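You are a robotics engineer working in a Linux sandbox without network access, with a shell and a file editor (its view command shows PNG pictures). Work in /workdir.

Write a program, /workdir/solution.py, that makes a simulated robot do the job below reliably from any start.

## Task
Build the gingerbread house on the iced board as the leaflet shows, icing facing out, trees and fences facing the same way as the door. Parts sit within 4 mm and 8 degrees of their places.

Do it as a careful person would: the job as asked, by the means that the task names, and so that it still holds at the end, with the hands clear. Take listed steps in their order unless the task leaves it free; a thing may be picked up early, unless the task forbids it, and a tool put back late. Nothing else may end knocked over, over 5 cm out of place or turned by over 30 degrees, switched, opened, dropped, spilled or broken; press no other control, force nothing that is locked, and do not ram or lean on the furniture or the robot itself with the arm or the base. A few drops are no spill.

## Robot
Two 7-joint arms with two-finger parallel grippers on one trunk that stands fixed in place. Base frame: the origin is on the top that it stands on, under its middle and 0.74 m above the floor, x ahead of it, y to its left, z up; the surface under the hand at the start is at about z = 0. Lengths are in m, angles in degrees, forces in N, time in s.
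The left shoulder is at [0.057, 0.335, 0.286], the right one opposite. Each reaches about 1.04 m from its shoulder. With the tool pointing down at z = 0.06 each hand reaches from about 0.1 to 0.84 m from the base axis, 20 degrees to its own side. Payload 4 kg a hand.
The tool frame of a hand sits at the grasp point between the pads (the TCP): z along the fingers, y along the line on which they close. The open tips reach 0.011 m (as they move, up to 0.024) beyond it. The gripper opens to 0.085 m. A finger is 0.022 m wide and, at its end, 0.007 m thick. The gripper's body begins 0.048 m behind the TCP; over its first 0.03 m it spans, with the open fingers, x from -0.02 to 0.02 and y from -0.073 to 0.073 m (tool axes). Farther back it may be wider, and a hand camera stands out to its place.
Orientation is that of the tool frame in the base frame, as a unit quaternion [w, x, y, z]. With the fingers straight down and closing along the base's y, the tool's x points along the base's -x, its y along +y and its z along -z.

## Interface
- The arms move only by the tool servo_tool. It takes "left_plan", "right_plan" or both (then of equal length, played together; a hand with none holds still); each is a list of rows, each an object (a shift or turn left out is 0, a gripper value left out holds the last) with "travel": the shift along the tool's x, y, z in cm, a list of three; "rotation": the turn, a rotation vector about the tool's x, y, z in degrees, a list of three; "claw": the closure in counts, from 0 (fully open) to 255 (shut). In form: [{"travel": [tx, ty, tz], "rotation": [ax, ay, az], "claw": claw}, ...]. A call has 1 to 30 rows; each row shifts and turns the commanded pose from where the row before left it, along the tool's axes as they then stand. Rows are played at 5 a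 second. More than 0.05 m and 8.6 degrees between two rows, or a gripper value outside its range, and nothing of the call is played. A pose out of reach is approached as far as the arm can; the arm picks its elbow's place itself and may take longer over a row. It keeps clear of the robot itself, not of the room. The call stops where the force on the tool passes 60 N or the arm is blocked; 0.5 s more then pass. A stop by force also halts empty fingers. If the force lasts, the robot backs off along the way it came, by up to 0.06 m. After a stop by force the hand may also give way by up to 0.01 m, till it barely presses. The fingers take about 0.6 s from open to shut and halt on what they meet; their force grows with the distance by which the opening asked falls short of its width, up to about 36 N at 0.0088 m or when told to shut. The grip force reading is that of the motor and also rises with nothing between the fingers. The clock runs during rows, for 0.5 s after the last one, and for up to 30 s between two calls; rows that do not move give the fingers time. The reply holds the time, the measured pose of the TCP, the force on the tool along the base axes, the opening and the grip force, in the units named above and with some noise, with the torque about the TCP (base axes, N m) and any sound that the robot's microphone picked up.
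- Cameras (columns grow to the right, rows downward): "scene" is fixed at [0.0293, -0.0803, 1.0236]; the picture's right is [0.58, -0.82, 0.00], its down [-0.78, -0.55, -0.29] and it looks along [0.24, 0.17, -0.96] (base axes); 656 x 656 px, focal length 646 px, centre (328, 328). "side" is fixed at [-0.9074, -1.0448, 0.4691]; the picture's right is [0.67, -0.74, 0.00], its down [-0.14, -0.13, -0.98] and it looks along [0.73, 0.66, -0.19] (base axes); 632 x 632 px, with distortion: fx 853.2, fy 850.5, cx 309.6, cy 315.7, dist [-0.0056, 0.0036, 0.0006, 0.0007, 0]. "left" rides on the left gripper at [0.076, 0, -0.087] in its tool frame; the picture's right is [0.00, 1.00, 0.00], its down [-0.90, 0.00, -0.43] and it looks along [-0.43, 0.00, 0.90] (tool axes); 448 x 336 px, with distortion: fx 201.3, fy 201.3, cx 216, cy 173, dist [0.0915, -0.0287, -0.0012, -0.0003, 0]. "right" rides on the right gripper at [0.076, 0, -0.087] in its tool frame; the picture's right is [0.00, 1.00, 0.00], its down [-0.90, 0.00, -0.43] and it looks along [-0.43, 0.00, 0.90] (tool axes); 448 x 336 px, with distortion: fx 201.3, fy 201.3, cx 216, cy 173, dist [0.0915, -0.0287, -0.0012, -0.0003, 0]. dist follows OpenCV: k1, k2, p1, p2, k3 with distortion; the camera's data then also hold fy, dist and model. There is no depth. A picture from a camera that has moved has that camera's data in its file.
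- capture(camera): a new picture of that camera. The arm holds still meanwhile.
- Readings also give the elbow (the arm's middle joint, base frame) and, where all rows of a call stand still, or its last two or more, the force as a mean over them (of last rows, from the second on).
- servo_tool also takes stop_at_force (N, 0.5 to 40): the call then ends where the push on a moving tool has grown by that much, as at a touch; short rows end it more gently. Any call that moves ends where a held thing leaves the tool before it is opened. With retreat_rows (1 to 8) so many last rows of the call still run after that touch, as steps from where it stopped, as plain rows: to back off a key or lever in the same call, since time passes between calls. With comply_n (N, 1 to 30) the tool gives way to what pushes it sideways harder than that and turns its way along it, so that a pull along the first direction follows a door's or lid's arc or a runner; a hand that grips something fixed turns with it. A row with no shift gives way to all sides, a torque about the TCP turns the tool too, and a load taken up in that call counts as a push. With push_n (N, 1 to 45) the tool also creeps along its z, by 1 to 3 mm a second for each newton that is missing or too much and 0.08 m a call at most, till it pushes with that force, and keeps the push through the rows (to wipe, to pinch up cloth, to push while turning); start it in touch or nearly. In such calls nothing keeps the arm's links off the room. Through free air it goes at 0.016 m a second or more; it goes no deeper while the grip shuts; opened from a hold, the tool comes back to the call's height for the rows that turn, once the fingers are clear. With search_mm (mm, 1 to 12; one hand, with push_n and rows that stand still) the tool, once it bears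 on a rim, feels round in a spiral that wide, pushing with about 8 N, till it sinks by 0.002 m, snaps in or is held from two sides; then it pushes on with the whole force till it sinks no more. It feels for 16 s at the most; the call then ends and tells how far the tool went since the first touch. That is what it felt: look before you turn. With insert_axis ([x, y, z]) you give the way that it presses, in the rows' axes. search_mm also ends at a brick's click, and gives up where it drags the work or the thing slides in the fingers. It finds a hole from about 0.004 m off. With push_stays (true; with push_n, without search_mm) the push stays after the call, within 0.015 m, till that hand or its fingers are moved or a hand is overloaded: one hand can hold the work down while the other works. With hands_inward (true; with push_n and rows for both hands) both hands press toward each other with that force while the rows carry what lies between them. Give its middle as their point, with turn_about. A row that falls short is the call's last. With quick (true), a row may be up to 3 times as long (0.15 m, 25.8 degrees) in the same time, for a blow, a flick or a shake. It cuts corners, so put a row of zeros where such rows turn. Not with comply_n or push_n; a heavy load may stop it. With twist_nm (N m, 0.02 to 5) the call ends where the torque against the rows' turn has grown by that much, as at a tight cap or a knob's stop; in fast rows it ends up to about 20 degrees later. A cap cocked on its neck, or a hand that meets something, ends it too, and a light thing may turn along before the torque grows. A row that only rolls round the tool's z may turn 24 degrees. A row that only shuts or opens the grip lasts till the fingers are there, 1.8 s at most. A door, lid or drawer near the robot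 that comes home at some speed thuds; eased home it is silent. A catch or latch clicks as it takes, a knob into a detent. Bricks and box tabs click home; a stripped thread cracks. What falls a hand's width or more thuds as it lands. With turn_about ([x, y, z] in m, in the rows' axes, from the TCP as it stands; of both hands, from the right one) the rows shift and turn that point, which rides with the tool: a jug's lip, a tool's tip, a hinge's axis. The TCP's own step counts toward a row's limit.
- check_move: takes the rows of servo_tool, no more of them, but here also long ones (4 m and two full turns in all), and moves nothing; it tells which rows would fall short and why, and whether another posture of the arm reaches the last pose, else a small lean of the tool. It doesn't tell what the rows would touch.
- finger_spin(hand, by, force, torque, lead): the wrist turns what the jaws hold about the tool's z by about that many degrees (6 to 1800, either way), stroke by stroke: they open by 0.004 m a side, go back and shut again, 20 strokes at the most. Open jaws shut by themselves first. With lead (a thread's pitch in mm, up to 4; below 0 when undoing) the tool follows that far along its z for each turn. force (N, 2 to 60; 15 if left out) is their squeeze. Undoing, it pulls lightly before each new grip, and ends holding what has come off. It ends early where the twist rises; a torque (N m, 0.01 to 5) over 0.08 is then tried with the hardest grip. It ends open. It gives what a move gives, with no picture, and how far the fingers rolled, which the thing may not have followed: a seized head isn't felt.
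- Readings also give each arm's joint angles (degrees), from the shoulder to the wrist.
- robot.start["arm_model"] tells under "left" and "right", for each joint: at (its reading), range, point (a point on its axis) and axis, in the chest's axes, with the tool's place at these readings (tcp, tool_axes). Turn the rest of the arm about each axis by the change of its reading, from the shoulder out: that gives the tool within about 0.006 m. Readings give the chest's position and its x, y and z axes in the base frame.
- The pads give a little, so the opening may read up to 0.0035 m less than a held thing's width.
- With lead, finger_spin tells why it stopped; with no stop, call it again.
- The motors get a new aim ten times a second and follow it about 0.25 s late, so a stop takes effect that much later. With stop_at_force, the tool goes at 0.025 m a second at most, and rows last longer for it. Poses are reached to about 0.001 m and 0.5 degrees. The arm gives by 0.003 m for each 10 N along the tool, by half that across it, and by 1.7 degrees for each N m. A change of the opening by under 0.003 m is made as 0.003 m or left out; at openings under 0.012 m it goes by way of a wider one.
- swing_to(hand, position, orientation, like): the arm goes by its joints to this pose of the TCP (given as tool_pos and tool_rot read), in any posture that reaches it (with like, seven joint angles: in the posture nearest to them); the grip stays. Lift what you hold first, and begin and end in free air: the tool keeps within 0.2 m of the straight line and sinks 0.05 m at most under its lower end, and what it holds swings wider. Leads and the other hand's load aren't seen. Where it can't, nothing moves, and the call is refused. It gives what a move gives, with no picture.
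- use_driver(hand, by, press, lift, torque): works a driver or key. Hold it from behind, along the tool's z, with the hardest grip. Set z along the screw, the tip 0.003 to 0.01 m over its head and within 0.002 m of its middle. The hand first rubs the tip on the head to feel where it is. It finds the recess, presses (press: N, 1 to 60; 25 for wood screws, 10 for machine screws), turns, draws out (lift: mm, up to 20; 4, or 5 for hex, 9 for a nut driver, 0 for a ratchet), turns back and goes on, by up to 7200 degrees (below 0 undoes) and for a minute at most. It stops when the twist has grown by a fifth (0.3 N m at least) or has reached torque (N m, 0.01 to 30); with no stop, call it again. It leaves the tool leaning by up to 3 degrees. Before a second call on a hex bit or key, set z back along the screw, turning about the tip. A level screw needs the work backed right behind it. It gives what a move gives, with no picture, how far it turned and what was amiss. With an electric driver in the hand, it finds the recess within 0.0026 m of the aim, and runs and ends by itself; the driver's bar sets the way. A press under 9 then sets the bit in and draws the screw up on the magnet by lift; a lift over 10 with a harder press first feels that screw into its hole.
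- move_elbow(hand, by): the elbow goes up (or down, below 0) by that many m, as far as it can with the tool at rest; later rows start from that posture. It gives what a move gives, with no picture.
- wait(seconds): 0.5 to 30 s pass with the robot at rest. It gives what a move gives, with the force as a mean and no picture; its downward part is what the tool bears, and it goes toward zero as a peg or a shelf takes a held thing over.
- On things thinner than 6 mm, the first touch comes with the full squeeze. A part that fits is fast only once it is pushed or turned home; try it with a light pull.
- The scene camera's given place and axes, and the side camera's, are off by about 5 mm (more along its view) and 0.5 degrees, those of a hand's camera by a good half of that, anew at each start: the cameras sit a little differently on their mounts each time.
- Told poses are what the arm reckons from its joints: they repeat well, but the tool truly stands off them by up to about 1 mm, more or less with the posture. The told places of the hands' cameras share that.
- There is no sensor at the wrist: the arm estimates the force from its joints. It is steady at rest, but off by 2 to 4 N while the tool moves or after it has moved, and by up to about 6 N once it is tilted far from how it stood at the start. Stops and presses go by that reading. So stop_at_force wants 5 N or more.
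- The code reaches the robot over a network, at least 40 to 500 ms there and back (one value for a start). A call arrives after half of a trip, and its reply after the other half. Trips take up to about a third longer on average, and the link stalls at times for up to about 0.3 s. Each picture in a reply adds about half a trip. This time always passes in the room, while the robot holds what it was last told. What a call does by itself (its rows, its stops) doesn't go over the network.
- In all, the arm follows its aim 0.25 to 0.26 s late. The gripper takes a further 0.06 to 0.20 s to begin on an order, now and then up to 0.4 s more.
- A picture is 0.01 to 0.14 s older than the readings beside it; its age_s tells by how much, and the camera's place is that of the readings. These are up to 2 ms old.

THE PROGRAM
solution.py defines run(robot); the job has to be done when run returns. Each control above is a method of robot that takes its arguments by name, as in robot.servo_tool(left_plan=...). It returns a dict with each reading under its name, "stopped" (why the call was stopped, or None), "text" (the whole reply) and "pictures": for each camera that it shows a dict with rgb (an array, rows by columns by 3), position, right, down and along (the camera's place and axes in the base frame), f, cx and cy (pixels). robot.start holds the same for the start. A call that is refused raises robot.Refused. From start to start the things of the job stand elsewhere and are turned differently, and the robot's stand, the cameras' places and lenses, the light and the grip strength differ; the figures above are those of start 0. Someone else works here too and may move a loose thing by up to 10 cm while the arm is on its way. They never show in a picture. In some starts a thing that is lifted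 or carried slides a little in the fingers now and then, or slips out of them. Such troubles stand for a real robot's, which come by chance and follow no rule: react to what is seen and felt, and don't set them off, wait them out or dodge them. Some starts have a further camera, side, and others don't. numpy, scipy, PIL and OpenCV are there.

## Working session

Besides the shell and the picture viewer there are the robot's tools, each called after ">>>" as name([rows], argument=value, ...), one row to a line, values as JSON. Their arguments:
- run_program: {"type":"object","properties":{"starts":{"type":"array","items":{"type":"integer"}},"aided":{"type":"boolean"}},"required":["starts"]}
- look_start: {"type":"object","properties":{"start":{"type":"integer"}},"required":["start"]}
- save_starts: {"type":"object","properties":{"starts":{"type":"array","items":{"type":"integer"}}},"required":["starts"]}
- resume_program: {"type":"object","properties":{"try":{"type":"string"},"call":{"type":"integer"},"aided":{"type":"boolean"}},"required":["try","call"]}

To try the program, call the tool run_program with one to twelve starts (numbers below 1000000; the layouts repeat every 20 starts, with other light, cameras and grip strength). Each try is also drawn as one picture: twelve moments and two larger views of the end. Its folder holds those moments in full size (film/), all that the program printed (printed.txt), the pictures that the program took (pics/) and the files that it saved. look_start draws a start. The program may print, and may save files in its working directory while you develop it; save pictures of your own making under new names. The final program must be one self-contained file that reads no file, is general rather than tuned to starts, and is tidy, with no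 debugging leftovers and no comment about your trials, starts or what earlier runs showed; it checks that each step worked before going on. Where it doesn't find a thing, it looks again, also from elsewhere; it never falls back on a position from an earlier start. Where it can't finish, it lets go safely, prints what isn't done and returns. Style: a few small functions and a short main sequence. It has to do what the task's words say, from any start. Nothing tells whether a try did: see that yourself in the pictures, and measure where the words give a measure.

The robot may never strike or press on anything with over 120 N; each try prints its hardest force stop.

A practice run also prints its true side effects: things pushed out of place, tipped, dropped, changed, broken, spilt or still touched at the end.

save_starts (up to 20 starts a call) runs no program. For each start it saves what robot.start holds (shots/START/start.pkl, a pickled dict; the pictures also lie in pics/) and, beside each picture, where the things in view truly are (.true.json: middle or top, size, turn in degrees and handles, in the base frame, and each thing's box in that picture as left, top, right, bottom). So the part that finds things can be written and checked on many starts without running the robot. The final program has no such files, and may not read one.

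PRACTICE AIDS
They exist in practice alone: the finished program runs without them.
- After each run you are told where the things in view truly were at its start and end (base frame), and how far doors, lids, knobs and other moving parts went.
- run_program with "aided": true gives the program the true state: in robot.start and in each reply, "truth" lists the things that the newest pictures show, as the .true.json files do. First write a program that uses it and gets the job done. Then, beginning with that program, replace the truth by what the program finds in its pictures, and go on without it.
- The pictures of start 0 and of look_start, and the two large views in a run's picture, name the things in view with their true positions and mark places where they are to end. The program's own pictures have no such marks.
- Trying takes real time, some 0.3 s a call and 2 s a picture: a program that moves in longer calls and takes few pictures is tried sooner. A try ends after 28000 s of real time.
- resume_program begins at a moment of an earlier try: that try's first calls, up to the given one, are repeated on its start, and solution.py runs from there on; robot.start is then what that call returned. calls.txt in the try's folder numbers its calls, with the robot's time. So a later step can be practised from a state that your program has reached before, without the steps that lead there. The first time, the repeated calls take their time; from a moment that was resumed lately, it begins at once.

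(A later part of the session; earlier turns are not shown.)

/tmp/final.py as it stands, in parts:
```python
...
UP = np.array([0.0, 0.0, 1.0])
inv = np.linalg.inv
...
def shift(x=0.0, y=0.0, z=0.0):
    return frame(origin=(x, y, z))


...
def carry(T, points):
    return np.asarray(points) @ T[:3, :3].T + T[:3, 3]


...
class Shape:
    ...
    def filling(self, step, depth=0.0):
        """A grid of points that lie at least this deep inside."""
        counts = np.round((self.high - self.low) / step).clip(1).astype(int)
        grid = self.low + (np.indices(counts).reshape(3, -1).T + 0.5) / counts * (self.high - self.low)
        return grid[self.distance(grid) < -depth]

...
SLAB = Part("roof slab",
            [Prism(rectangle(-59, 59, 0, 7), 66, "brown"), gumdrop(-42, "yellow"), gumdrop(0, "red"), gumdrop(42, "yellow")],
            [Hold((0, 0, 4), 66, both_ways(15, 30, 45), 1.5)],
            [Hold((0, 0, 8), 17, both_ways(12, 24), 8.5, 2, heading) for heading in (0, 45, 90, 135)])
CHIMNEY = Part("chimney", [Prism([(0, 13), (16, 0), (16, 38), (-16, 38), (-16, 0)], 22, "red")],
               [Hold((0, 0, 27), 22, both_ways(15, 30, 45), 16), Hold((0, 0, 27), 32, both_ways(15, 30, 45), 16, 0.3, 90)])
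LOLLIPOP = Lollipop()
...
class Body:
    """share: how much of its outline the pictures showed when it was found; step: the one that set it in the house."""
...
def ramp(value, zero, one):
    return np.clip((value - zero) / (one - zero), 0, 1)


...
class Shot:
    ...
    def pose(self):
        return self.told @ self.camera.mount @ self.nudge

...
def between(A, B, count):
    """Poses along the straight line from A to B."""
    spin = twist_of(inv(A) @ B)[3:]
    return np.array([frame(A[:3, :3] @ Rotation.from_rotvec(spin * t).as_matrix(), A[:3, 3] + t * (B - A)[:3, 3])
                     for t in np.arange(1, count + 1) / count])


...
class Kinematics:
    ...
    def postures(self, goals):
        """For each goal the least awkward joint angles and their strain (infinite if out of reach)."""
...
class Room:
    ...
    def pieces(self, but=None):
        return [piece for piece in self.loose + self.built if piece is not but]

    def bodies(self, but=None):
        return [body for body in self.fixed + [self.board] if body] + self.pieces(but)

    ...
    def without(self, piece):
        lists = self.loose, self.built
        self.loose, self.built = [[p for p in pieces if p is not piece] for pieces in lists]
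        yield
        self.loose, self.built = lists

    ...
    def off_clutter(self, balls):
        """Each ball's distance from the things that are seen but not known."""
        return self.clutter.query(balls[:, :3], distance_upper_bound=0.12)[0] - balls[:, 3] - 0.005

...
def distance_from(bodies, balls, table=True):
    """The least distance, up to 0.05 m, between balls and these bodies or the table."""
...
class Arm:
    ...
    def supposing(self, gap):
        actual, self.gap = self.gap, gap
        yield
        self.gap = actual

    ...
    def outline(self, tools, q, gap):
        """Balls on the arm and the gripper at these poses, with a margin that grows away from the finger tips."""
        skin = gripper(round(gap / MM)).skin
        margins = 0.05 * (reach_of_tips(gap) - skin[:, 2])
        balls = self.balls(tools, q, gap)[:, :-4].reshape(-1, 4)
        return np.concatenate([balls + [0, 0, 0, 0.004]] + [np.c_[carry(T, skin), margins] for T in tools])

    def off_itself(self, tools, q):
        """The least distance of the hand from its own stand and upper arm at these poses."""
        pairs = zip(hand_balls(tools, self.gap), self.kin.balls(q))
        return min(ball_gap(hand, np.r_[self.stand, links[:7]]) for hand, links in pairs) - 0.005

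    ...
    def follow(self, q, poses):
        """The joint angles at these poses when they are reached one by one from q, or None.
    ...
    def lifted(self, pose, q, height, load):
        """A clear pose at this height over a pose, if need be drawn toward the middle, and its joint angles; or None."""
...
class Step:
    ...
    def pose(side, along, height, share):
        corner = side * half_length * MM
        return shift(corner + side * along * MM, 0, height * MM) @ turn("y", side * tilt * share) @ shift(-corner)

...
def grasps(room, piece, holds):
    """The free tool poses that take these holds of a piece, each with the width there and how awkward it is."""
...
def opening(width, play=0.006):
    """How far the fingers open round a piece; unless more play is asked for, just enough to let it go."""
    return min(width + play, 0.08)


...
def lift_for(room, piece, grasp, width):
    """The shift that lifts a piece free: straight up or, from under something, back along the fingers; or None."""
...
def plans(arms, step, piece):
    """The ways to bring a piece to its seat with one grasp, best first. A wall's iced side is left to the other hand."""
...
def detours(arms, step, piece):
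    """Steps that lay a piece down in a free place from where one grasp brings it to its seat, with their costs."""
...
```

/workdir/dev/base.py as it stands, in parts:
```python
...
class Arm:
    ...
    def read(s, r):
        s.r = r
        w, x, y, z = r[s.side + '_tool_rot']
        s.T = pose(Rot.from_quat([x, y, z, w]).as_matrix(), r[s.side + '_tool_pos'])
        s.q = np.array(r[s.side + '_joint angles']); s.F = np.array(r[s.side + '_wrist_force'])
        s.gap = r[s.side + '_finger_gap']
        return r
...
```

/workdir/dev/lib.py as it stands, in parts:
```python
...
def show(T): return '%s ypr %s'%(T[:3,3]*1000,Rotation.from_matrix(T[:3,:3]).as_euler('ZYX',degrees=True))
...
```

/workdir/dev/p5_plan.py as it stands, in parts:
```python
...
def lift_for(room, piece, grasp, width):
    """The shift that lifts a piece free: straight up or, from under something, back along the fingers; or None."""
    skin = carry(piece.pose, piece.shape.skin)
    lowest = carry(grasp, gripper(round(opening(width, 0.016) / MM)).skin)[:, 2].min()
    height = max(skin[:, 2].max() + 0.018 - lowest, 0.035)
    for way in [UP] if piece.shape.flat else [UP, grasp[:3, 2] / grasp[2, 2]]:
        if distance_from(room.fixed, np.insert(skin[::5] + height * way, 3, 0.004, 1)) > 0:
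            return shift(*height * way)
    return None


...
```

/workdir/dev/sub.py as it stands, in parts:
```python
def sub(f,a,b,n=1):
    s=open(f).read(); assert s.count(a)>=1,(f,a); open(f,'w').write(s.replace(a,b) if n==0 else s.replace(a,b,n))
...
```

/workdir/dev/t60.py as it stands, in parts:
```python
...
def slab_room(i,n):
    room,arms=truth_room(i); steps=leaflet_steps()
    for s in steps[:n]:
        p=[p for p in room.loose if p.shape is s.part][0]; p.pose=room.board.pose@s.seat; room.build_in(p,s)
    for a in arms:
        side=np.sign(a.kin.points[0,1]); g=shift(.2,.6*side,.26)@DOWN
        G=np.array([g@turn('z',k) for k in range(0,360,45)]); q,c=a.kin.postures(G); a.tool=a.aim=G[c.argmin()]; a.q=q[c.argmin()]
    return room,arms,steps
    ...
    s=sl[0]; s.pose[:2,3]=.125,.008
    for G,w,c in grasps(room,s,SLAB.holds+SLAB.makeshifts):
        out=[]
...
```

```bash
cd /workdir/dev; cat lib.py | head -80; cat tl.py; timeout 100 python -u t60.py
```

```text
import pickle,json,time,sys,glob
exec(''.join(open('/workdir/dev/'+f).read() for f in ('p1_geom.py','p2_see.py','p3_arm.py','p5_plan.py')))
from mont import mont
np.set_printoptions(precision=2,suppress=True,linewidth=200)
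def heard(a): pass
def keep(s,t): return s
def show(T): return '%s ypr %s'%(T[:3,3]*1000,Rotation.from_matrix(T[:3,:3]).as_euler('ZYX',degrees=True))
def draw(shot,items,sc=3,crop=None,mask=None):
    im=cv2.resize(shot.rgb.astype(np.uint8),None,fx=sc,fy=sc,interpolation=cv2.INTER_CUBIC)
    for shape,T in items:
        p=shot.pixels(shape.rim(carry(inv(T),shot.pose[:3,3]))[0],T)
        for q in (p+.5)*sc-.5: cv2.circle(im,tuple(int(round(a*4)) for a in q),3,(0,255,255),-1,cv2.LINE_AA,2)
    if mask is not None:
        m=cv2.resize(mask,None,fx=sc,fy=sc,interpolation=cv2.INTER_NEAREST); im[cv2.Canny(m*255,50,100)>0]=(255,0,255)
    if crop:
        c=(shot.pixels(items[0][0].middle,items[0][1])*sc).astype(int); c=np.clip(c,crop,np.array(im.shape[1::-1])-crop); im=im[c[1]-crop:c[1]+crop,c[0]-crop:c[0]+crop]
    return im
def truth(i):
    seen={}
    for f in glob.glob(f'/workdir/shots/{i%20}/pics/*.true.json'):
        for t in json.load(open(f))['things']: seen[(t['name'],tuple(t['centre']))]=t
    return list(seen.values())
PARTS={'door gable':GABLE,'window gable':GABLE,'gingerbread wall':WALL,'biscuit tree':TREE,'biscuit fence':FENCE,'roof slab':SLAB,'biscuit chimney':CHIMNEY,'red lollipop':LOLLIPOP}
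def truth_pose(t):
    p=PARTS[t['name']]; yaw=t['yaw']+(90 if p is SLAB else 0)
    if p is LOLLIPOP: return shift(*t['centre'][:2])@turn('z',yaw+LOLLI_YAW)@shift(*-carry(p.rest,p.middle)*[1,1,0])@p.rest
    return shift(*t['centre'][:2])@turn('z',yaw)@p.rest
LOLLI_YAW=270
class Fake:
    def __init__(s,i): s.start=pickle.load(open(f'/workdir/shots/{i}/start.pkl','rb'))
def truth_room(i):
    room=Room(); rb=Fake(i); arms=[Arm(rb,s,room) for s in ('left','right')]; arms[0].other,arms[1].other=arms[::-1]
    pts=[np.array([[5,5,5.]])]
    for t in truth(i):
        if t['name']=='gingerbread leaflet':
            leaf=shift(*t['centre'][:2])@turn('z',t['yaw']+90)@shift(x=-.0965)
            room.fixed+=[Body(LEAFLET,leaf),Body(WINDOW_WALL,leaf)]; room.unseen=Body(UNSEEN,leaf)
        elif t['name']=='iced board': room.board=Body(BOARD,shift(*t['centre'][:2],.018)@turn('z',t['yaw']))
        elif t['name'] in PARTS:
            b=Body(PARTS[t['name']],truth_pose(t)); b.door=t['name']=='door gable'; room.loose.append(b)
        else:
            sz=np.array(t['size'])+[.012,.012,.012]; g=np.stack(np.meshgrid(*[np.arange(-a/2,a/2,d) for a,d in zip(sz,(.006,.006,.012))]),-1).reshape(-1,3)
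            pts.append(carry(shift(*t['centre'])@turn('z',t['yaw']),g))
    if not room.unseen:
        leaf=shift(room.board.pose[0,3]+.14,room.board.pose[1,3]); room.fixed+=[Body(LEAFLET,leaf),Body(WINDOW_WALL,leaf)]; room.unseen=Body(UNSEEN,leaf)
    room.clutter=cKDTree(np.concatenate(pts))
    return room,arms
exec(open('/workdir/dev/p4_site.py').read())
def say(*a): print(*a)
def unbody(b): return Body(gripper(b[0]) if isinstance(b[0],int) else globals()[b[0]],b[1])
def load(run):
    D=pickle.load(open(glob.glob(f'/workdir/runs/{run}/log.pkl')[0],'rb')); cams={}
    for k,(m,w) in D['cams'].items(): cams[k]=Camera(spread(3,.4)); cams[k].mount,cams[k].white=m,w
    S=[]
    for d in D['shots']:
        P=d['told']; s=Shot(dict(right=P[:3,0],down=P[:3,1],along=P[:3,2],position=P[:3,3],rgb=cv2.imdecode(d['png'],1),f=d['focal'][0],fy=d['focal'][1],cx=d['centre'][0],cy=d['centre'][1],dist=d['dist']),cams[d['tag']],[unbody(b) for b in d['hands']],d['balls'])
        s.room=[unbody(b) for b in d['room']]; s.tag=d['tag']; S.append(s)
    for f in D['fits']:
        for k,n in zip(f['shots'],f['nudges']): S[k].nudge=n
        f['part']=globals()[f['part']]; f['pieces']=[unbody(b) for b in f['pieces']]; f['S']=[S[k] for k in f['shots']]
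    return D,S
def fitpics(f,sc=4,crop=300,mask=True):
    return [draw(s,[(f['part'],f['pose']),(BOARD,f['board'])],sc,crop,s.hiding(f['part'],f['pose'],f['pieces']) if mask else None) for s in f['S']]
def log_room(run,p):
    D,S=load(run); i=int(run.split('start')[1]); room=Room(); rb=Fake(i%20); arms=[Arm(rb,s,room) for s in ('left','right')]; arms[0].other,arms[1].other=arms[::-1]
    room.fixed=[unbody(b) for b in D['fixed']]; room.post=room.fixed[0]; room.unseen=Body(UNSEEN,room.fixed[1].pose); room.board=Body(BOARD,D['board']); room.clutter=cKDTree(D['clutter'])
    for b in S[p-1].room: (room.built if abs(carry(inv(room.board.pose),b.middle)[:2]).max()<.1 else room.loose).append(b)
    return room,arms,D,S
def state_room(run,n):
    d=pickle.load(open(f'/workdir/runs/{run}/state{n}.pkl','rb'))
    class R: start=d['start']; Refused=KeyError
    site=Site(R); r=site.room
    r.loose,r.built,more,(r.board,r.unseen)=[[unbody(b) for b in d[k]] for k in ("loose","built","fixed","two")]
    r.fixed+=more; r.clutter=cKDTree(d["clutter"])
    for b,s in zip(r.built,leaflet_steps()): b.step=s
    return site
def pose_arm(arm,hand,q):
    arm.tool=arm.aim=hand[1]; arm.gap=hand[0]*MM; arm.q=arm.kin.solve(arm.tool[None],[q])[0][0]
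exec(open('lib.py').read())
def built_room(i,n=9):
    room,arms=truth_room(i); steps=leaflet_steps()
    for s in steps[:n]:
        p=[p for p in room.loose if p.shape is s.part][0]; p.pose=room.board.pose@s.seat; room.build_in(p,s)
    for a in arms:
        side=np.sign(a.kin.points[0,1]); g=shift(.2,.6*side,.26)@DOWN
        G=np.array([g@turn('z',k) for k in range(0,360,45)]); q,c=a.kin.postures(G); a.tool=a.aim=G[c.argmin()]; a.q=q[c.argmin()]
    return room,arms,steps,[p for p in room.loose if p.shape is LOLLIPOP][0]
def lay(room,x,y,a,z=0):
    rest=LOLLIPOP.rest
    return room.board.pose@shift(x*MM,y*MM,z*MM)@turn('z',a)@rest
if __name__=='__main__':
    room,arms,steps,lol=built_room(16)
    lol.pose=shift(z=.018)@truth_pose(dict(name='red lollipop',centre=[.313,-.088,.026],yaw=350))
    B=inv(room.board.pose); print('ball',carry(B@lol.pose,LOLLIPOP.ball)*1000,'tip',(B@lol.pose)[:3,3]*1000)
    t=time.time(); print(next(plans(arms,steps[9],lol),None) is not None,time.time()-t)
    for G,w,c in grasps(lol,LOLLIPOP.holds+LOLLIPOP.makeshifts,[]):
        out=[]
        for arm in arms:
            q,s=arm.kin.postures(G[None])
            if not np.isfinite(s[0]): out.append('unreach'); continue
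            balls=arm.outline([G],q,opening(w,True))
            out.append('%.1f/%.1f/%.1f'%(1000*distance_from(room.pieces(lol),balls,False),1000*distance_from([room.board],balls),1000*min(distance_from(room.fixed,balls),arm.off_itself([G],q))))
        print('%.0f'%(w*1000),'tilt %.0f'%tilt_of(G),(B@G)[:3,2].round(2),out)
    t=time.time(); print([c for c,_ in islice(detours(arms,steps[9],lol),3)],time.time()-t)
['[184.  31.   0.] ypr [13.  0.  0.]', '[ 56. 182.   0.] ypr [75.  0.  0.]'] [ 239. -138.   18.] ypr [-88.   0.   0.]
66 tilt 45 [ 0.69  0.16 -0.71] [-0.7 -0.2 -0.7] ['50/-2/-79/180', '50/-2/-66/182']
66 tilt 30 [ 0.49  0.11 -0.87] [-0.8 -0.2 -0.5] ['50/-2/-63/178', '50/-2/-55/186']
66 tilt 15 [ 0.25  0.06 -0.97] [-0.9 -0.2 -0.3] ['50/-2/-43/177', '50/-2/-43/192']
66 tilt 0 [ 0.  0. -1.] [-1.  -0.2 -0. ] ['50/-2/-25/176', '50/-2/-25/198']
66 tilt 15 [-0.25 -0.06 -0.97] [-0.9 -0.2  0.3] ['50/-1/-4/176', '50/-1/-4/204']
66 tilt 30 [-0.49 -0.11 -0.87] [-0.8 -0.2  0.5] ['43/1/16/177', '43/1/16/210']
66 tilt 45 [-0.69 -0.16 -0.71] [-0.7 -0.2  0.7] ['35/1/42/177', '35/1/42/216']
66 tilt 45 [ 0.69  0.16 -0.71] [0.7 0.2 0.7] ['50/-2/-66/180', '50/-2/-56/182']
66 tilt 30 [ 0.49  0.11 -0.87] [0.8 0.2 0.5] ['50/-2/-63/178', '50/-2/-55/186']
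66 tilt 15 [ 0.25  0.06 -0.97] [0.9 0.2 0.3] ['50/-2/-28/177', '50/-2/-28/192']
66 tilt 0 [ 0.  0. -1.] [1.  0.2 0. ] ['50/-2/-14/176', '50/-2/-14/198']
66 tilt 15 [-0.25 -0.06 -0.97] [ 0.9  0.2 -0.3] ['50/-1/14/176', '50/-1/14/204']
66 tilt 30 [-0.49 -0.11 -0.87] [ 0.8  0.2 -0.5] ['43/1/42/177', '43/1/42/210']
66 tilt 45 [-0.69 -0.16 -0.71] [ 0.7  0.2 -0.7] ['35/0/50/177', '35/0/50/216']
17 tilt 24 [ 0.4   0.09 -0.91] [-0.9 -0.2 -0.4] ['50/10/-40/179', '50/10/-40/188']
17 tilt 12 [ 0.2   0.05 -0.98] [-1.  -0.2 -0.2] ['50/10/-29/178', '50/10/-29/193']
17 tilt 0 [ 0.  0. -1.] [-1.  -0.2 -0. ] ['50/10/-11/177', '50/10/-11/198']
17 tilt 12 [-0.2  -0.05 -0.98] [-1.  -0.2  0.2] ['50/10/6/177', '50/10/6/204']
17 tilt 24 [-0.4  -0.09 -0.91] [-0.9 -0.2  0.4] ['50/10/20/177', '50/10/20/210']
17 tilt 24 [ 0.4   0.09 -0.91] [0.9 0.2 0.4] ['50/10/-35/179', '50/10/-36/188']
17 tilt 12 [ 0.2   0.05 -0.98] [1.  0.2 0.2] ['50/10/-12/178', '50/10/-12/193']
17 tilt 0 [ 0.  0. -1.] [1.  0.2 0. ] ['50/10/-0/177', '50/10/-0/198']
17 tilt 12 [-0.2  -0.05 -0.98] [ 1.   0.2 -0.2] ['50/10/19/177', '50/10/19/204']
17 tilt 24 [-0.4  -0.09 -0.91] [ 0.9  0.2 -0.4] ['50/10/35/177', '50/10/35/210']
17 tilt 24 [ 0.22  0.34 -0.91] [-0.5 -0.8 -0.4] ['50/10/-28/218', 'unreach']
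17 tilt 12 [ 0.11  0.18 -0.98] [-0.5 -0.8 -0.2] ['50/10/-20/208', '50/10/-20/159']
17 tilt 0 [ 0.  0. -1.] [-0.5 -0.8 -0. ] ['50/10/-11/198', '50/10/-11/178']
17 tilt 12 [-0.11 -0.18 -0.98] [-0.5 -0.8  0.2] ['50/10/-2/188', '50/10/-2/201']
17 tilt 24 [-0.22 -0.34 -0.91] [-0.5 -0.8  0.4] ['unreach', '50/10/10/207']
17 tilt 24 [ 0.22  0.34 -0.91] [0.5 0.8 0.4] ['50/10/-28/199', 'unreach']
17 tilt 12 [ 0.11  0.18 -0.98] [0.5 0.8 0.2] ['50/10/-20/190', '50/10/-20/197']
17 tilt 0 [ 0.  0. -1.] [0.5 0.8 0. ] ['50/10/-11/180', '50/10/-11/219']
17 tilt 12 [-0.11 -0.18 -0.98] [ 0.5  0.8 -0.2] ['50/10/-2/158', '50/10/-2/243']
17 tilt 24 [-0.22 -0.34 -0.91] [ 0.5  0.8 -0.4] ['unreach', '50/10/10/254']
17 tilt 24 [-0.09  0.4  -0.91] [ 0.2 -0.9 -0.4] ['38/10/-9/245', 'unreach']
17 tilt 12 [-0.05  0.2  -0.98] [ 0.2 -1.  -0.2] ['49/10/-14/227', '49/10/-14/160']
17 tilt 0 [-0.  0. -1.] [ 0.2 -1.  -0. ] ['50/10/-18/201', '50/10/-18/180']
17 tilt 12 [ 0.05 -0.2  -0.98] [ 0.2 -1.   0.2] ['50/10/-19/176', '50/10/-19/199']
17 tilt 24 [ 0.09 -0.4  -0.91] [ 0.2 -0.9  0.4] ['unreach', '50/10/-47/205']
17 tilt 24 [-0.09  0.4  -0.91] [-0.2  0.9  0.4] ['50/10/-9/195', 'unreach']
17 tilt 12 [-0.05  0.2  -0.98] [-0.2  1.   0.2] ['50/10/-14/181', '50/10/-14/199']
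17 tilt 0 [-0.  0. -1.] [-0.2  1.   0. ] ['50/10/-18/155', '50/10/-18/220']
17 tilt 12 [ 0.05 -0.2  -0.98] [-0.2  1.  -0.2] ['50/10/-19/133', '50/10/-19/242']
17 tilt 24 [ 0.09 -0.4  -0.91] [-0.2  0.9 -0.4] ['unreach', '50/10/-18/252']
17 tilt 24 [-0.34  0.22 -0.91] [ 0.8 -0.5 -0.4] ['-1/10/23/214', '-1/10/23/188']
17 tilt 12 [-0.18  0.11 -0.98] [ 0.8 -0.5 -0.2] ['23/10/6/205', '23/10/6/192']
17 tilt 0 [-0.  0. -1.] [ 0.8 -0.5 -0. ] ['49/10/-11/195', '49/10/-11/197']
17 tilt 12 [ 0.18 -0.11 -0.98] [ 0.8 -0.5  0.2] ['50/10/-21/186', '50/10/-21/202']
17 tilt 24 [ 0.34 -0.22 -0.91] [ 0.8 -0.5  0.4] ['unreach', '50/10/-28/206']
17 tilt 24 [-0.34  0.22 -0.91] [-0.8  0.5  0.4] ['37/10/22/202', '37/10/22/188']
17 tilt 12 [-0.18  0.11 -0.98] [-0.8  0.5  0.2] ['50/10/6/194', '50/10/6/192']
17 tilt 0 [-0.  0. -1.] [-0.8  0.5  0. ] ['50/10/-11/182', '50/10/-11/197']
17 tilt 12 [ 0.18 -0.11 -0.98] [-0.8  0.5 -0.2] ['50/10/-21/161', '50/10/-21/202']
17 tilt 24 [ 0.34 -0.22 -0.91] [-0.8  0.5 -0.4] ['50/10/-28/146', '50/10/-28/208']
left roof slab [False, True] {('w', False): 41, ('w', True): 24, ('c', False): 20, ('c', True): 1}
right roof slab [False, True] {('w', False): 61, ('w', True): 31, ('c', False): 25, ('c', True): 2}
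```

```bash
cd /workdir/dev; cat sub.py; cat build.sh; cat > e1.py <<'EOF'
from sub import *
sub('p5_plan.py','''    for way in [UP] if piece.shape.flat else [UP, grasp[:3, 2] / grasp[2, 2]]:
        if distance_from(room.fixed, np.insert(skin[::5] + height * way, 3, 0.004, 1)) > 0:
            return shift(*height * way)
    return None
''','''    back = grasp[:3, 2] / grasp[2, 2]
    for lift in height * np.array([UP] if piece.shape.flat else [UP, back, 1.5 * back]):
        path = np.r_[np.linspace(lift / 2, lift, 3), lift + np.outer([0.02, 0.04], UP)]
        if distance_from(room.fixed, np.insert(np.concatenate(path[:, None] + skin[::5]), 3, 0.004, 1)) > 0:
            return shift(*lift)
    return None
''')
EOF
python e1.py; sed -i 's/^    for G,w,c in grasps(room,s,SLAB.holds+SLAB.makeshifts):/    for G,w,c in []:/' t60.py; timeout 500 python -u t60.py
```

```text
def sub(f,a,b,n=1):
    s=open(f).read(); assert s.count(a)>=1,(f,a); open(f,'w').write(s.replace(a,b) if n==0 else s.replace(a,b,n))
def cut(f,a,b,new):
    s=open(f).read(); i=s.index(a); j=s.index(b,i) if b else len(s); open(f,'w').write(s[:i]+new+s[j:])
#!/bin/bash
cd /workdir/dev
if [ "$1" = final ]; then python strip.py
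else cat p1_geom.py p2_see.py p3_arm.py p4_site.py p5_plan.py p6_work.py dbg.py "$@" > ../solution.py; fi
python -c "exec(open('../solution.py').read())" && wc -l ../solution.py; python -m pyflakes ../solution.py 2>/dev/null | head
['[184.  31.   0.] ypr [13.  0.  0.]', '[ 56. 182.   0.] ypr [75.  0.  0.]'] [ 239. -138.   18.] ypr [-88.   0.   0.]
left roof slab [True, True] {('w', False): 21, ('w', True): 8, ('c', True): 2}
right roof slab [True, True] {('w', False): 29, ('w', True): 11, ('c', True): 4}
[np.float64(4.140555177648094)] {('w', False): 44, ('w', True): 15, ('c', True): 6} 0.7855441570281982
```

```bash
cd /workdir/dev; cat > t61.py <<'EOF'
exec(open('t60.py').read().split("if __name__")[0])
import signal
class TO(Exception): pass
def h(*a): raise TO
signal.signal(signal.SIGALRM,h)
def valid(room,p,m=.003):
    pts=np.insert(carry(p.pose,np.r_[p.shape.skin,p.shape.filling(.004)]),3,0,1)
    return distance_from(room.bodies(p),pts,False)>m and room.off_clutter(pts).min()>m-.008
def tight(room,p):
    pts=np.insert(carry(p.pose,p.shape.skin),3,0,1)
    return min(distance_from(room.bodies(p),pts,False),room.off_clutter(pts).min()+.008)
def case(room,arms,step,p,limit=60):
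    signal.alarm(limit)
    lists=room.loose,room.built; gaps=[a.gap for a in arms]
    try:
        if next(plans(arms,step,p),None) is not None: return 'direct'
        return 'aside' if next(detours(arms,step,p),None) else 'FAIL'
    except TO:
        room.loose,room.built=lists
        for a,g in zip(arms,gaps): a.gap=g
        return 'TIMEOUT'
    finally: signal.alarm(0)
if __name__=='__main__':
  for i in range(int(sys.argv[1]),20,2):
    rng=np.random.default_rng(i)
    for part,n in ((SLAB,4),(CHIMNEY,6),(LOLLIPOP,9)):
        room,arms,steps=slab_room(i,n)
        for j,p in enumerate([p for p in room.loose if p.shape is part]):
            home=p.pose.copy(); k=0
            for _ in range(300):
                a=rng.uniform(0,2*np.pi); r=rng.uniform(.03,.1)
                p.pose=shift(r*np.cos(a),r*np.sin(a))@home
                if not valid(room,p) or tight(room,p)>.02: continue
                t=time.time(); res=case(room,arms,steps[n],p)
                print(i,part.name,j,res,'%.4f %.4f'%tuple(p.pose[:2,3]),'gap %.0f'%(1000*tight(room,p)),'%.0fs'%(time.time()-t),flush=True)
                k+=1
                if k>=5: break
            p.pose=home
EOF
export OMP_NUM_THREADS=1 OPENBLAS_NUM_THREADS=1; (python t61.py 0 > s0.txt 2>&1 &  python t61.py 1 > s1.txt 2>&1 & sleep 560); cat s0.txt s1.txt | awk '{print $2, $(NF-5)}' | sort | uniq -c; grep -h -E "FAIL|TIME" s0.txt s1.txt
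```

```text
      1 "/workdir/dev/t61.py", File
      1 (most Traceback (most recent call last):awk: cmd. line:1: (FILENAME=- FNR=3) fatal: attempt to access field -3
```

```bash
cd /workdir/dev; cat s0.txt | tail; head -c 600 t60.py
```

```text
Traceback (most recent call last):
  File "/workdir/dev/t61.py", line 1, in <module>
    exec(open('t60.py').read().split("if __name__")[0])
    ~~~~^^^^^^^^^^^^^^^^^^^^^^^^^^^^^^^^^^^^^^^^^^^^^^^
  File "<string>", line 1
    exec(open('tl.py').read().split("
                                    ^
SyntaxError: unterminated string literal (detected at line 1)
exec(open('tl.py').read().split("if __name__")[0])
def slab_room(i,n):
    room,arms=truth_room(i); steps=leaflet_steps()
    for s in steps[:n]:
        p=[p for p in room.loose if p.shape is s.part][0]; p.pose=room.board.pose@s.seat; room.build_in(p,s)
    for a in arms:
        side=np.sign(a.kin.points[0,1]); g=shift(.2,.6*side,.26)@DOWN
        G=np.array([g@turn('z',k) for k in range(0,360,45)]); q,c=a.kin.postures(G); a.tool=a.aim=G[c.argmin()]; a.q=q[c.argmin()]
    return room,arms,steps
if __name__=='__main__':
    room,arms,steps=slab_room(1,4)
    sl=sorted([p for p in room.loose i
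```

```bash
cd /workdir/dev; python - <<'EOF'
s=open('t61.py').read().split('\n',1)[1]
open('t61.py','w').write("exec(open('t60.py').read().split('\\nif __name__')[0])\n"+s)
EOF
export OMP_NUM_THREADS=1 OPENBLAS_NUM_THREADS=1; (python t61.py 0 > s0.txt 2>&1 &  python t61.py 1 > s1.txt 2>&1 & ) ; sleep 20; cat s0.txt s1.txt
```

```text
1 roof slab 0 direct 0.0575 0.1143 gap 10 1s
1 roof slab 0 direct 0.0911 0.1265 gap 16 1s
1 roof slab 0 direct 0.0890 0.0903 gap 3 0s
1 roof slab 0 direct 0.0218 0.1325 gap 19 1s
1 roof slab 0 direct 0.1059 0.1270 gap 11 1s
1 roof slab 1 direct 0.1568 0.0959 gap 19 1s
1 roof slab 1 direct 0.2669 0.0161 gap 12 1s
1 roof slab 1 direct 0.1606 0.1115 gap 19 1s
1 roof slab 1 direct 0.2407 0.0183 gap 15 1s
1 roof slab 1 direct 0.1590 0.1167 gap 16 1s
1 chimney 0 direct 0.3283 -0.3374 gap 4 0s
1 chimney 0 direct 0.3485 -0.4556 gap 12 0s
1 chimney 0 direct 0.3280 -0.3415 gap 5 0s
1 chimney 0 direct 0.4357 -0.3672 gap 11 1s
1 chimney 0 direct 0.3511 -0.4217 gap 18 0s
```

```bash
cd /workdir/dev; sleep 500; cat s0.txt s1.txt | grep -o -E "(slab|chimney|lollipop) [01] [a-zA-Z]+" | awk '{print $1,$3}' | sort | uniq -c; grep -h -E "FAIL|TIME" s0.txt s1.txt; tail -qn1 s0.txt s1.txt
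```

```text
      1 chimney FAIL
     30 chimney direct
      7 lollipop TIMEOUT
      8 lollipop aside
     15 lollipop direct
      1 slab FAIL
      4 slab aside
     70 slab direct
0 roof slab 0 FAIL 0.1261 0.3352 gap 17 58s
2 chimney 0 FAIL 0.1072 -0.2505 gap 18 50s
2 lollipop 0 TIMEOUT 0.4092 -0.3312 gap 5 60s
2 lollipop 0 TIMEOUT 0.4286 -0.3303 gap 3 60s
2 lollipop 0 TIMEOUT 0.4765 -0.3420 gap 14 60s
2 lollipop 0 TIMEOUT 0.4688 -0.3396 gap 11 60s
2 lollipop 0 TIMEOUT 0.4154 -0.3416 gap 15 60s
7 lollipop 0 TIMEOUT 0.0432 -0.0676 gap 15 60s
7 lollipop 0 TIMEOUT 0.0170 -0.0955 gap 8 60s
4 roof slab 1 direct 0.2856 0.1684 gap 4 1s
9 chimney 0 direct 0.1686 -0.2134 gap 17 0s
```

```bash
cd /workdir/dev; pgrep -af t61; cat s0.txt s1.txt | grep -o -E "(slab|chimney|lollipop) [01] [a-zA-Z]+" | awk '{print $1,$3}' | sort | uniq -c; grep -h -E "FAIL|TIME" s0.txt s1.txt; tail -qn1 s0.txt s1.txt
```

```text
      2 chimney FAIL
     84 chimney direct
     12 lollipop TIMEOUT
     35 lollipop aside
     53 lollipop direct
      1 slab FAIL
      8 slab aside
    184 slab direct
0 roof slab 0 FAIL 0.1261 0.3352 gap 17 58s
2 chimney 0 FAIL 0.1072 -0.2505 gap 18 50s
2 lollipop 0 TIMEOUT 0.4092 -0.3312 gap 5 60s
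2 lollipop 0 TIMEOUT 0.4286 -0.3303 gap 3 60s
2 lollipop 0 TIMEOUT 0.4765 -0.3420 gap 14 60s
2 lollipop 0 TIMEOUT 0.4688 -0.3396 gap 11 60s
2 lollipop 0 TIMEOUT 0.4154 -0.3416 gap 15 60s
12 lollipop 0 TIMEOUT 0.0841 -0.0677 gap 4 60s
12 lollipop 0 TIMEOUT 0.0661 -0.1021 gap 4 60s
7 lollipop 0 TIMEOUT 0.0432 -0.0676 gap 15 60s
7 lollipop 0 TIMEOUT 0.0170 -0.0955 gap 8 60s
9 lollipop 0 TIMEOUT 0.2636 -0.1223 gap 9 60s
9 lollipop 0 TIMEOUT 0.2641 -0.2100 gap 7 60s
11 chimney 0 FAIL 0.0842 0.0007 gap 7 17s
17 lollipop 0 TIMEOUT 0.1344 -0.0248 gap 14 60s
18 lollipop 0 direct 0.2992 -0.4013 gap 11 4s
19 lollipop 0 direct 0.2615 -0.3904 gap 19 9s
```

```bash
cd /workdir/dev; cat > t62.py <<'EOF'
exec(open('t61.py').read().split('\nif __name__')[0])
from collections import Counter
def why(i,part,n,x,y,j=0):
    room,arms,steps=slab_room(i,n); p=[p for p in room.loose if p.shape is part][j]; p.pose[:2,3]=x,y
    print('==',i,part.name,show(p.pose),'mid',p.middle*1000,'board',show(room.board.pose),'leaf',show(room.fixed[1].pose))
    C=Counter()
    for G,w,c in grasps(room,p,part.holds+part.makeshifts):
        for arm in arms:
            q,st=arm.kin.postures(G[None])
            if not np.isfinite(st[0]): C[arm.side,'unreach']+=1; continue
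            balls=arm.outline([G],q,opening(w,.007))
            d=dict(pieces=distance_from(room.pieces(p),balls,False),board=distance_from([room.board],balls),post=distance_from(room.fixed[:1],balls,False),leaf=distance_from(room.fixed[1:],balls,False),itself=arm.off_itself([G],q))
            bad=[k for k,v in d.items() if v<.0004]
            if bad: C[arm.side,','.join(bad)]+=1; continue
            L=lift_for(room,p,G,w)
            if L is None: C[arm.side,'nolift']+=1; continue
            qq=arm.follow(q[0],between(G,L@G,6))
            if qq is None: C[arm.side,'nofollow']+=1; continue
            with room.without(p), arm.supposing(w):
                ok=[h for h in (0,.17,.2,.23,.27,.32) if arm.lifted(L@G,qq[-1],h,Body(part,inv(G)@p.pose))]
            C[arm.side,'ok' if ok else 'nolifted','%.0f'%(w*1000), 'clutter%.0f'%min(6.0, ramp(room.off_clutter(balls), 0.01, 0).sum() / 40)]+=1
    print(dict(C))
why(0,SLAB,4,.1261,.3352)
why(2,CHIMNEY,6,.1072,-.2505)
why(11,CHIMNEY,6,.0842,.0007)
for i,x,y in ((2,.4092,-.3312),(2,.4765,-.342),(12,.0841,-.0677),(12,.0661,-.1021),(7,.0432,-.0676),(7,.017,-.0955),(9,.2636,-.1223),(9,.2641,-.21),(17,.1344,-.0248)): why(i,LOLLIPOP,9,x,y)
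EOF
OMP_NUM_THREADS=1 timeout 550 python -u t62.py
```

```text
== 0 roof slab [126.1 335.2   0. ] ypr [-36.   0.   0.] mid [126.1  335.2   11.94] board [346.   9.  18.] ypr [-93.   0.   0.] leaf [532.5  20.    0. ] ypr [0. 0. 0.]
{('left', 'unreach'): 52, ('right', 'unreach'): 12, ('right', 'ok', '66', 'clutter0'): 10, ('left', 'itself'): 2, ('right', 'ok', '17', 'clutter0'): 30, ('right', 'post'): 2}
== 2 chimney [ 107.2 -250.5    0. ] ypr [21.  0.  0.] mid [ 107.2  -250.5    19.27] board [ 228. -131.   18.] ypr [-97.   0.   0.] leaf [ 422.56 -113.63    0.  ] ypr [-2.  0.  0.]
{('left', 'post'): 6, ('right', 'unreach'): 24, ('left', 'ok', '22', 'clutter0'): 7, ('left', 'pieces'): 3, ('right', 'pieces,itself'): 2, ('left', 'unreach'): 4, ('left', 'ok', '32', 'clutter0'): 8, ('right', 'post,itself'): 2}
== 11 chimney [84.2  0.7  0. ] ypr [-30.   0.   0.] mid [84.2   0.7  19.27] board [335.  25.  18.] ypr [-94.   0.   0.] leaf [519.51  41.68   0.  ] ypr [-1.  0.  0.]
{('left', 'post'): 24, ('right', 'post'): 24, ('right', 'unreach'): 4, ('left', 'unreach'): 4}
== 2 lollipop [ 409.2  -331.2     3.07] ypr [-8. 82.  0.] mid [ 442.4  -335.87    7.78] board [ 228. -131.   18.] ypr [-97.   0.   0.] leaf [ 422.56 -113.63    0.  ] ypr [-2.  0.  0.]
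{('left', 'board,leaf'): 2, ('right', 'unreach'): 24, ('left', 'leaf'): 40, ('right', 'leaf'): 87, ('left', 'unreach'): 72, ('right', 'board,leaf'): 1, ('right', 'ok', '68', 'clutter0'): 2}
== 2 lollipop [ 476.5  -342.      3.07] ypr [-8. 82.  0.] mid [ 509.7  -346.67    7.78] board [ 228. -131.   18.] ypr [-97.   0.   0.] leaf [ 422.56 -113.63    0.  ] ypr [-2.  0.  0.]
{('left', 'board,leaf'): 2, ('right', 'unreach'): 15, ('left', 'leaf'): 22, ('right', 'leaf'): 99, ('left', 'unreach'): 90}
== 12 lollipop [ 84.1  -67.7    3.07] ypr [105.  82.   0.] mid [ 75.42 -35.31   7.78] board [290. 116.  18.] ypr [-85.   0.   0.] leaf [456.5  67.    0. ] ypr [0. 0. 0.]
{('left', 'board,post'): 2, ('right', 'unreach'): 40, ('left', 'post'): 73, ('right', 'post'): 72, ('left', 'unreach'): 26, ('right', 'board,post'): 2, ('left', 'ok', '6', 'clutter0'): 6, ('left', 'nolift'): 7}
== 12 lollipop [  66.1  -102.1     3.07] ypr [105.  82.   0.] mid [ 57.42 -69.71   7.78] board [290. 116.  18.] ypr [-85.   0.   0.] leaf [456.5  67.    0. ] ypr [0. 0. 0.]
{('left', 'board,post'): 2, ('right', 'unreach'): 52, ('left', 'post'): 75, ('right', 'post'): 60, ('left', 'unreach'): 21, ('right', 'board,post'): 2, ('left', 'ok', '6', 'clutter0'): 16}
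== 7 lollipop [ 43.2  -67.6    3.07] ypr [52. 82.  0.] mid [ 63.84 -41.18   7.78] board [350.  30.  18.] ypr [-88.   0.   0.] leaf [482.51  67.68   0.  ] ypr [-1.  0.  0.]
{('left', 'board,post'): 3, ('right', 'unreach'): 40, ('left', 'post'): 101, ('right', 'post'): 72, ('left', 'unreach'): 10, ('right', 'board,post'): 2}
== 7 lollipop [ 17.   -95.5    3.07] ypr [52. 82.  0.] mid [ 37.64 -69.08   7.78] board [350.  30.  18.] ypr [-88.   0.   0.] leaf [482.51  67.68   0.  ] ypr [-1.  0.  0.]
{('left', 'board,post'): 2, ('right', 'unreach'): 49, ('left', 'post'): 102, ('right', 'post'): 63, ('left', 'unreach'): 10, ('right', 'board,post'): 2}
== 9 lollipop [ 263.6  -122.3     3.07] ypr [95. 82.  0.] mid [260.68 -88.9    7.78] board [ 387. -130.   18.] ypr [-91.   0.   0.] leaf [ 532.5 -130.     0. ] ypr [0. 0. 0.]
{('left', 'unreach'): 10, ('right', 'unreach'): 32, ('left', 'board'): 95, ('right', 'board'): 75, ('left', 'pieces,board'): 7, ('right', 'pieces,board'): 7, ('left', 'board,post'): 2}
== 9 lollipop [ 264.1  -210.      3.07] ypr [95. 82.  0.] mid [ 261.18 -176.6     7.78] board [ 387. -130.   18.] ypr [-91.   0.   0.] leaf [ 532.5 -130.     0. ] ypr [0. 0. 0.]
{('left', 'unreach'): 12, ('right', 'board'): 54, ('right', 'unreach'): 50, ('left', 'board'): 91, ('left', 'pieces,board'): 7, ('right', 'pieces,board'): 6}
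== 17 lollipop [134.4  -24.8    3.07] ypr [174.  82.   0.] mid [101.05 -21.3    7.78] board [361. -39.  18.] ypr [90.  0.  0.] leaf [502.63   1.95   0.  ] ypr [3. 0. 0.]
{('left', 'pieces,board'): 2, ('right', 'pieces,board'): 2, ('left', 'pieces'): 8, ('right', 'pieces'): 8, ('left', 'ok', '22', 'clutter0'): 9, ('right', 'ok', '22', 'clutter0'): 9, ('left', 'post'): 79, ('right', 'post'): 79, ('left', 'board,post'): 2, ('right', 'board,post'): 2, ('left', 'ok', '6', 'clutter0'): 7, ('right', 'ok', '6', 'clutter0'): 7, ('left', 'nolift'): 2, ('right', 'nolift'): 2, ('left', 'pieces,post'): 1, ('right', 'pieces,post'): 1, ('left', 'unreach'): 4, ('right', 'unreach'): 4}
```

```bash
cd /workdir/dev; ./build.sh final; python unused.py; awk '{ if (length($0)>130) print FILENAME": "FNR }' ../solution.py; cp ../solution.py final_v4.py; mkdir -p old/059; cp p?_*.py old/059/; diff final_v3.py final_v4.py
```

```text
1912 ../solution.py
long plans 29
unused def run
unused local rim eye
attrs set, never read []
undefined []
1912 lines; over 130: 0 over 120: 34 max 130
1494,1496c1494,1498
<     for way in [UP] if piece.shape.flat else [UP, grasp[:3, 2] / grasp[2, 2]]:
<         if distance_from(room.fixed, np.insert(skin[::5] + height * way, 3, 0.004, 1)) > 0:
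<             return shift(*height * way)
---
>     back = grasp[:3, 2] / grasp[2, 2]
>     for lift in height * np.array([UP] if piece.shape.flat else [UP, back, 1.5 * back]):
>         path = np.r_[np.linspace(lift / 2, lift, 3), lift + np.outer([0.02, 0.04], UP)]
>         if distance_from(room.fixed, np.insert(np.concatenate(path[:, None] + skin[::5]), 3, 0.004, 1)) > 0:
>             return shift(*lift)
```

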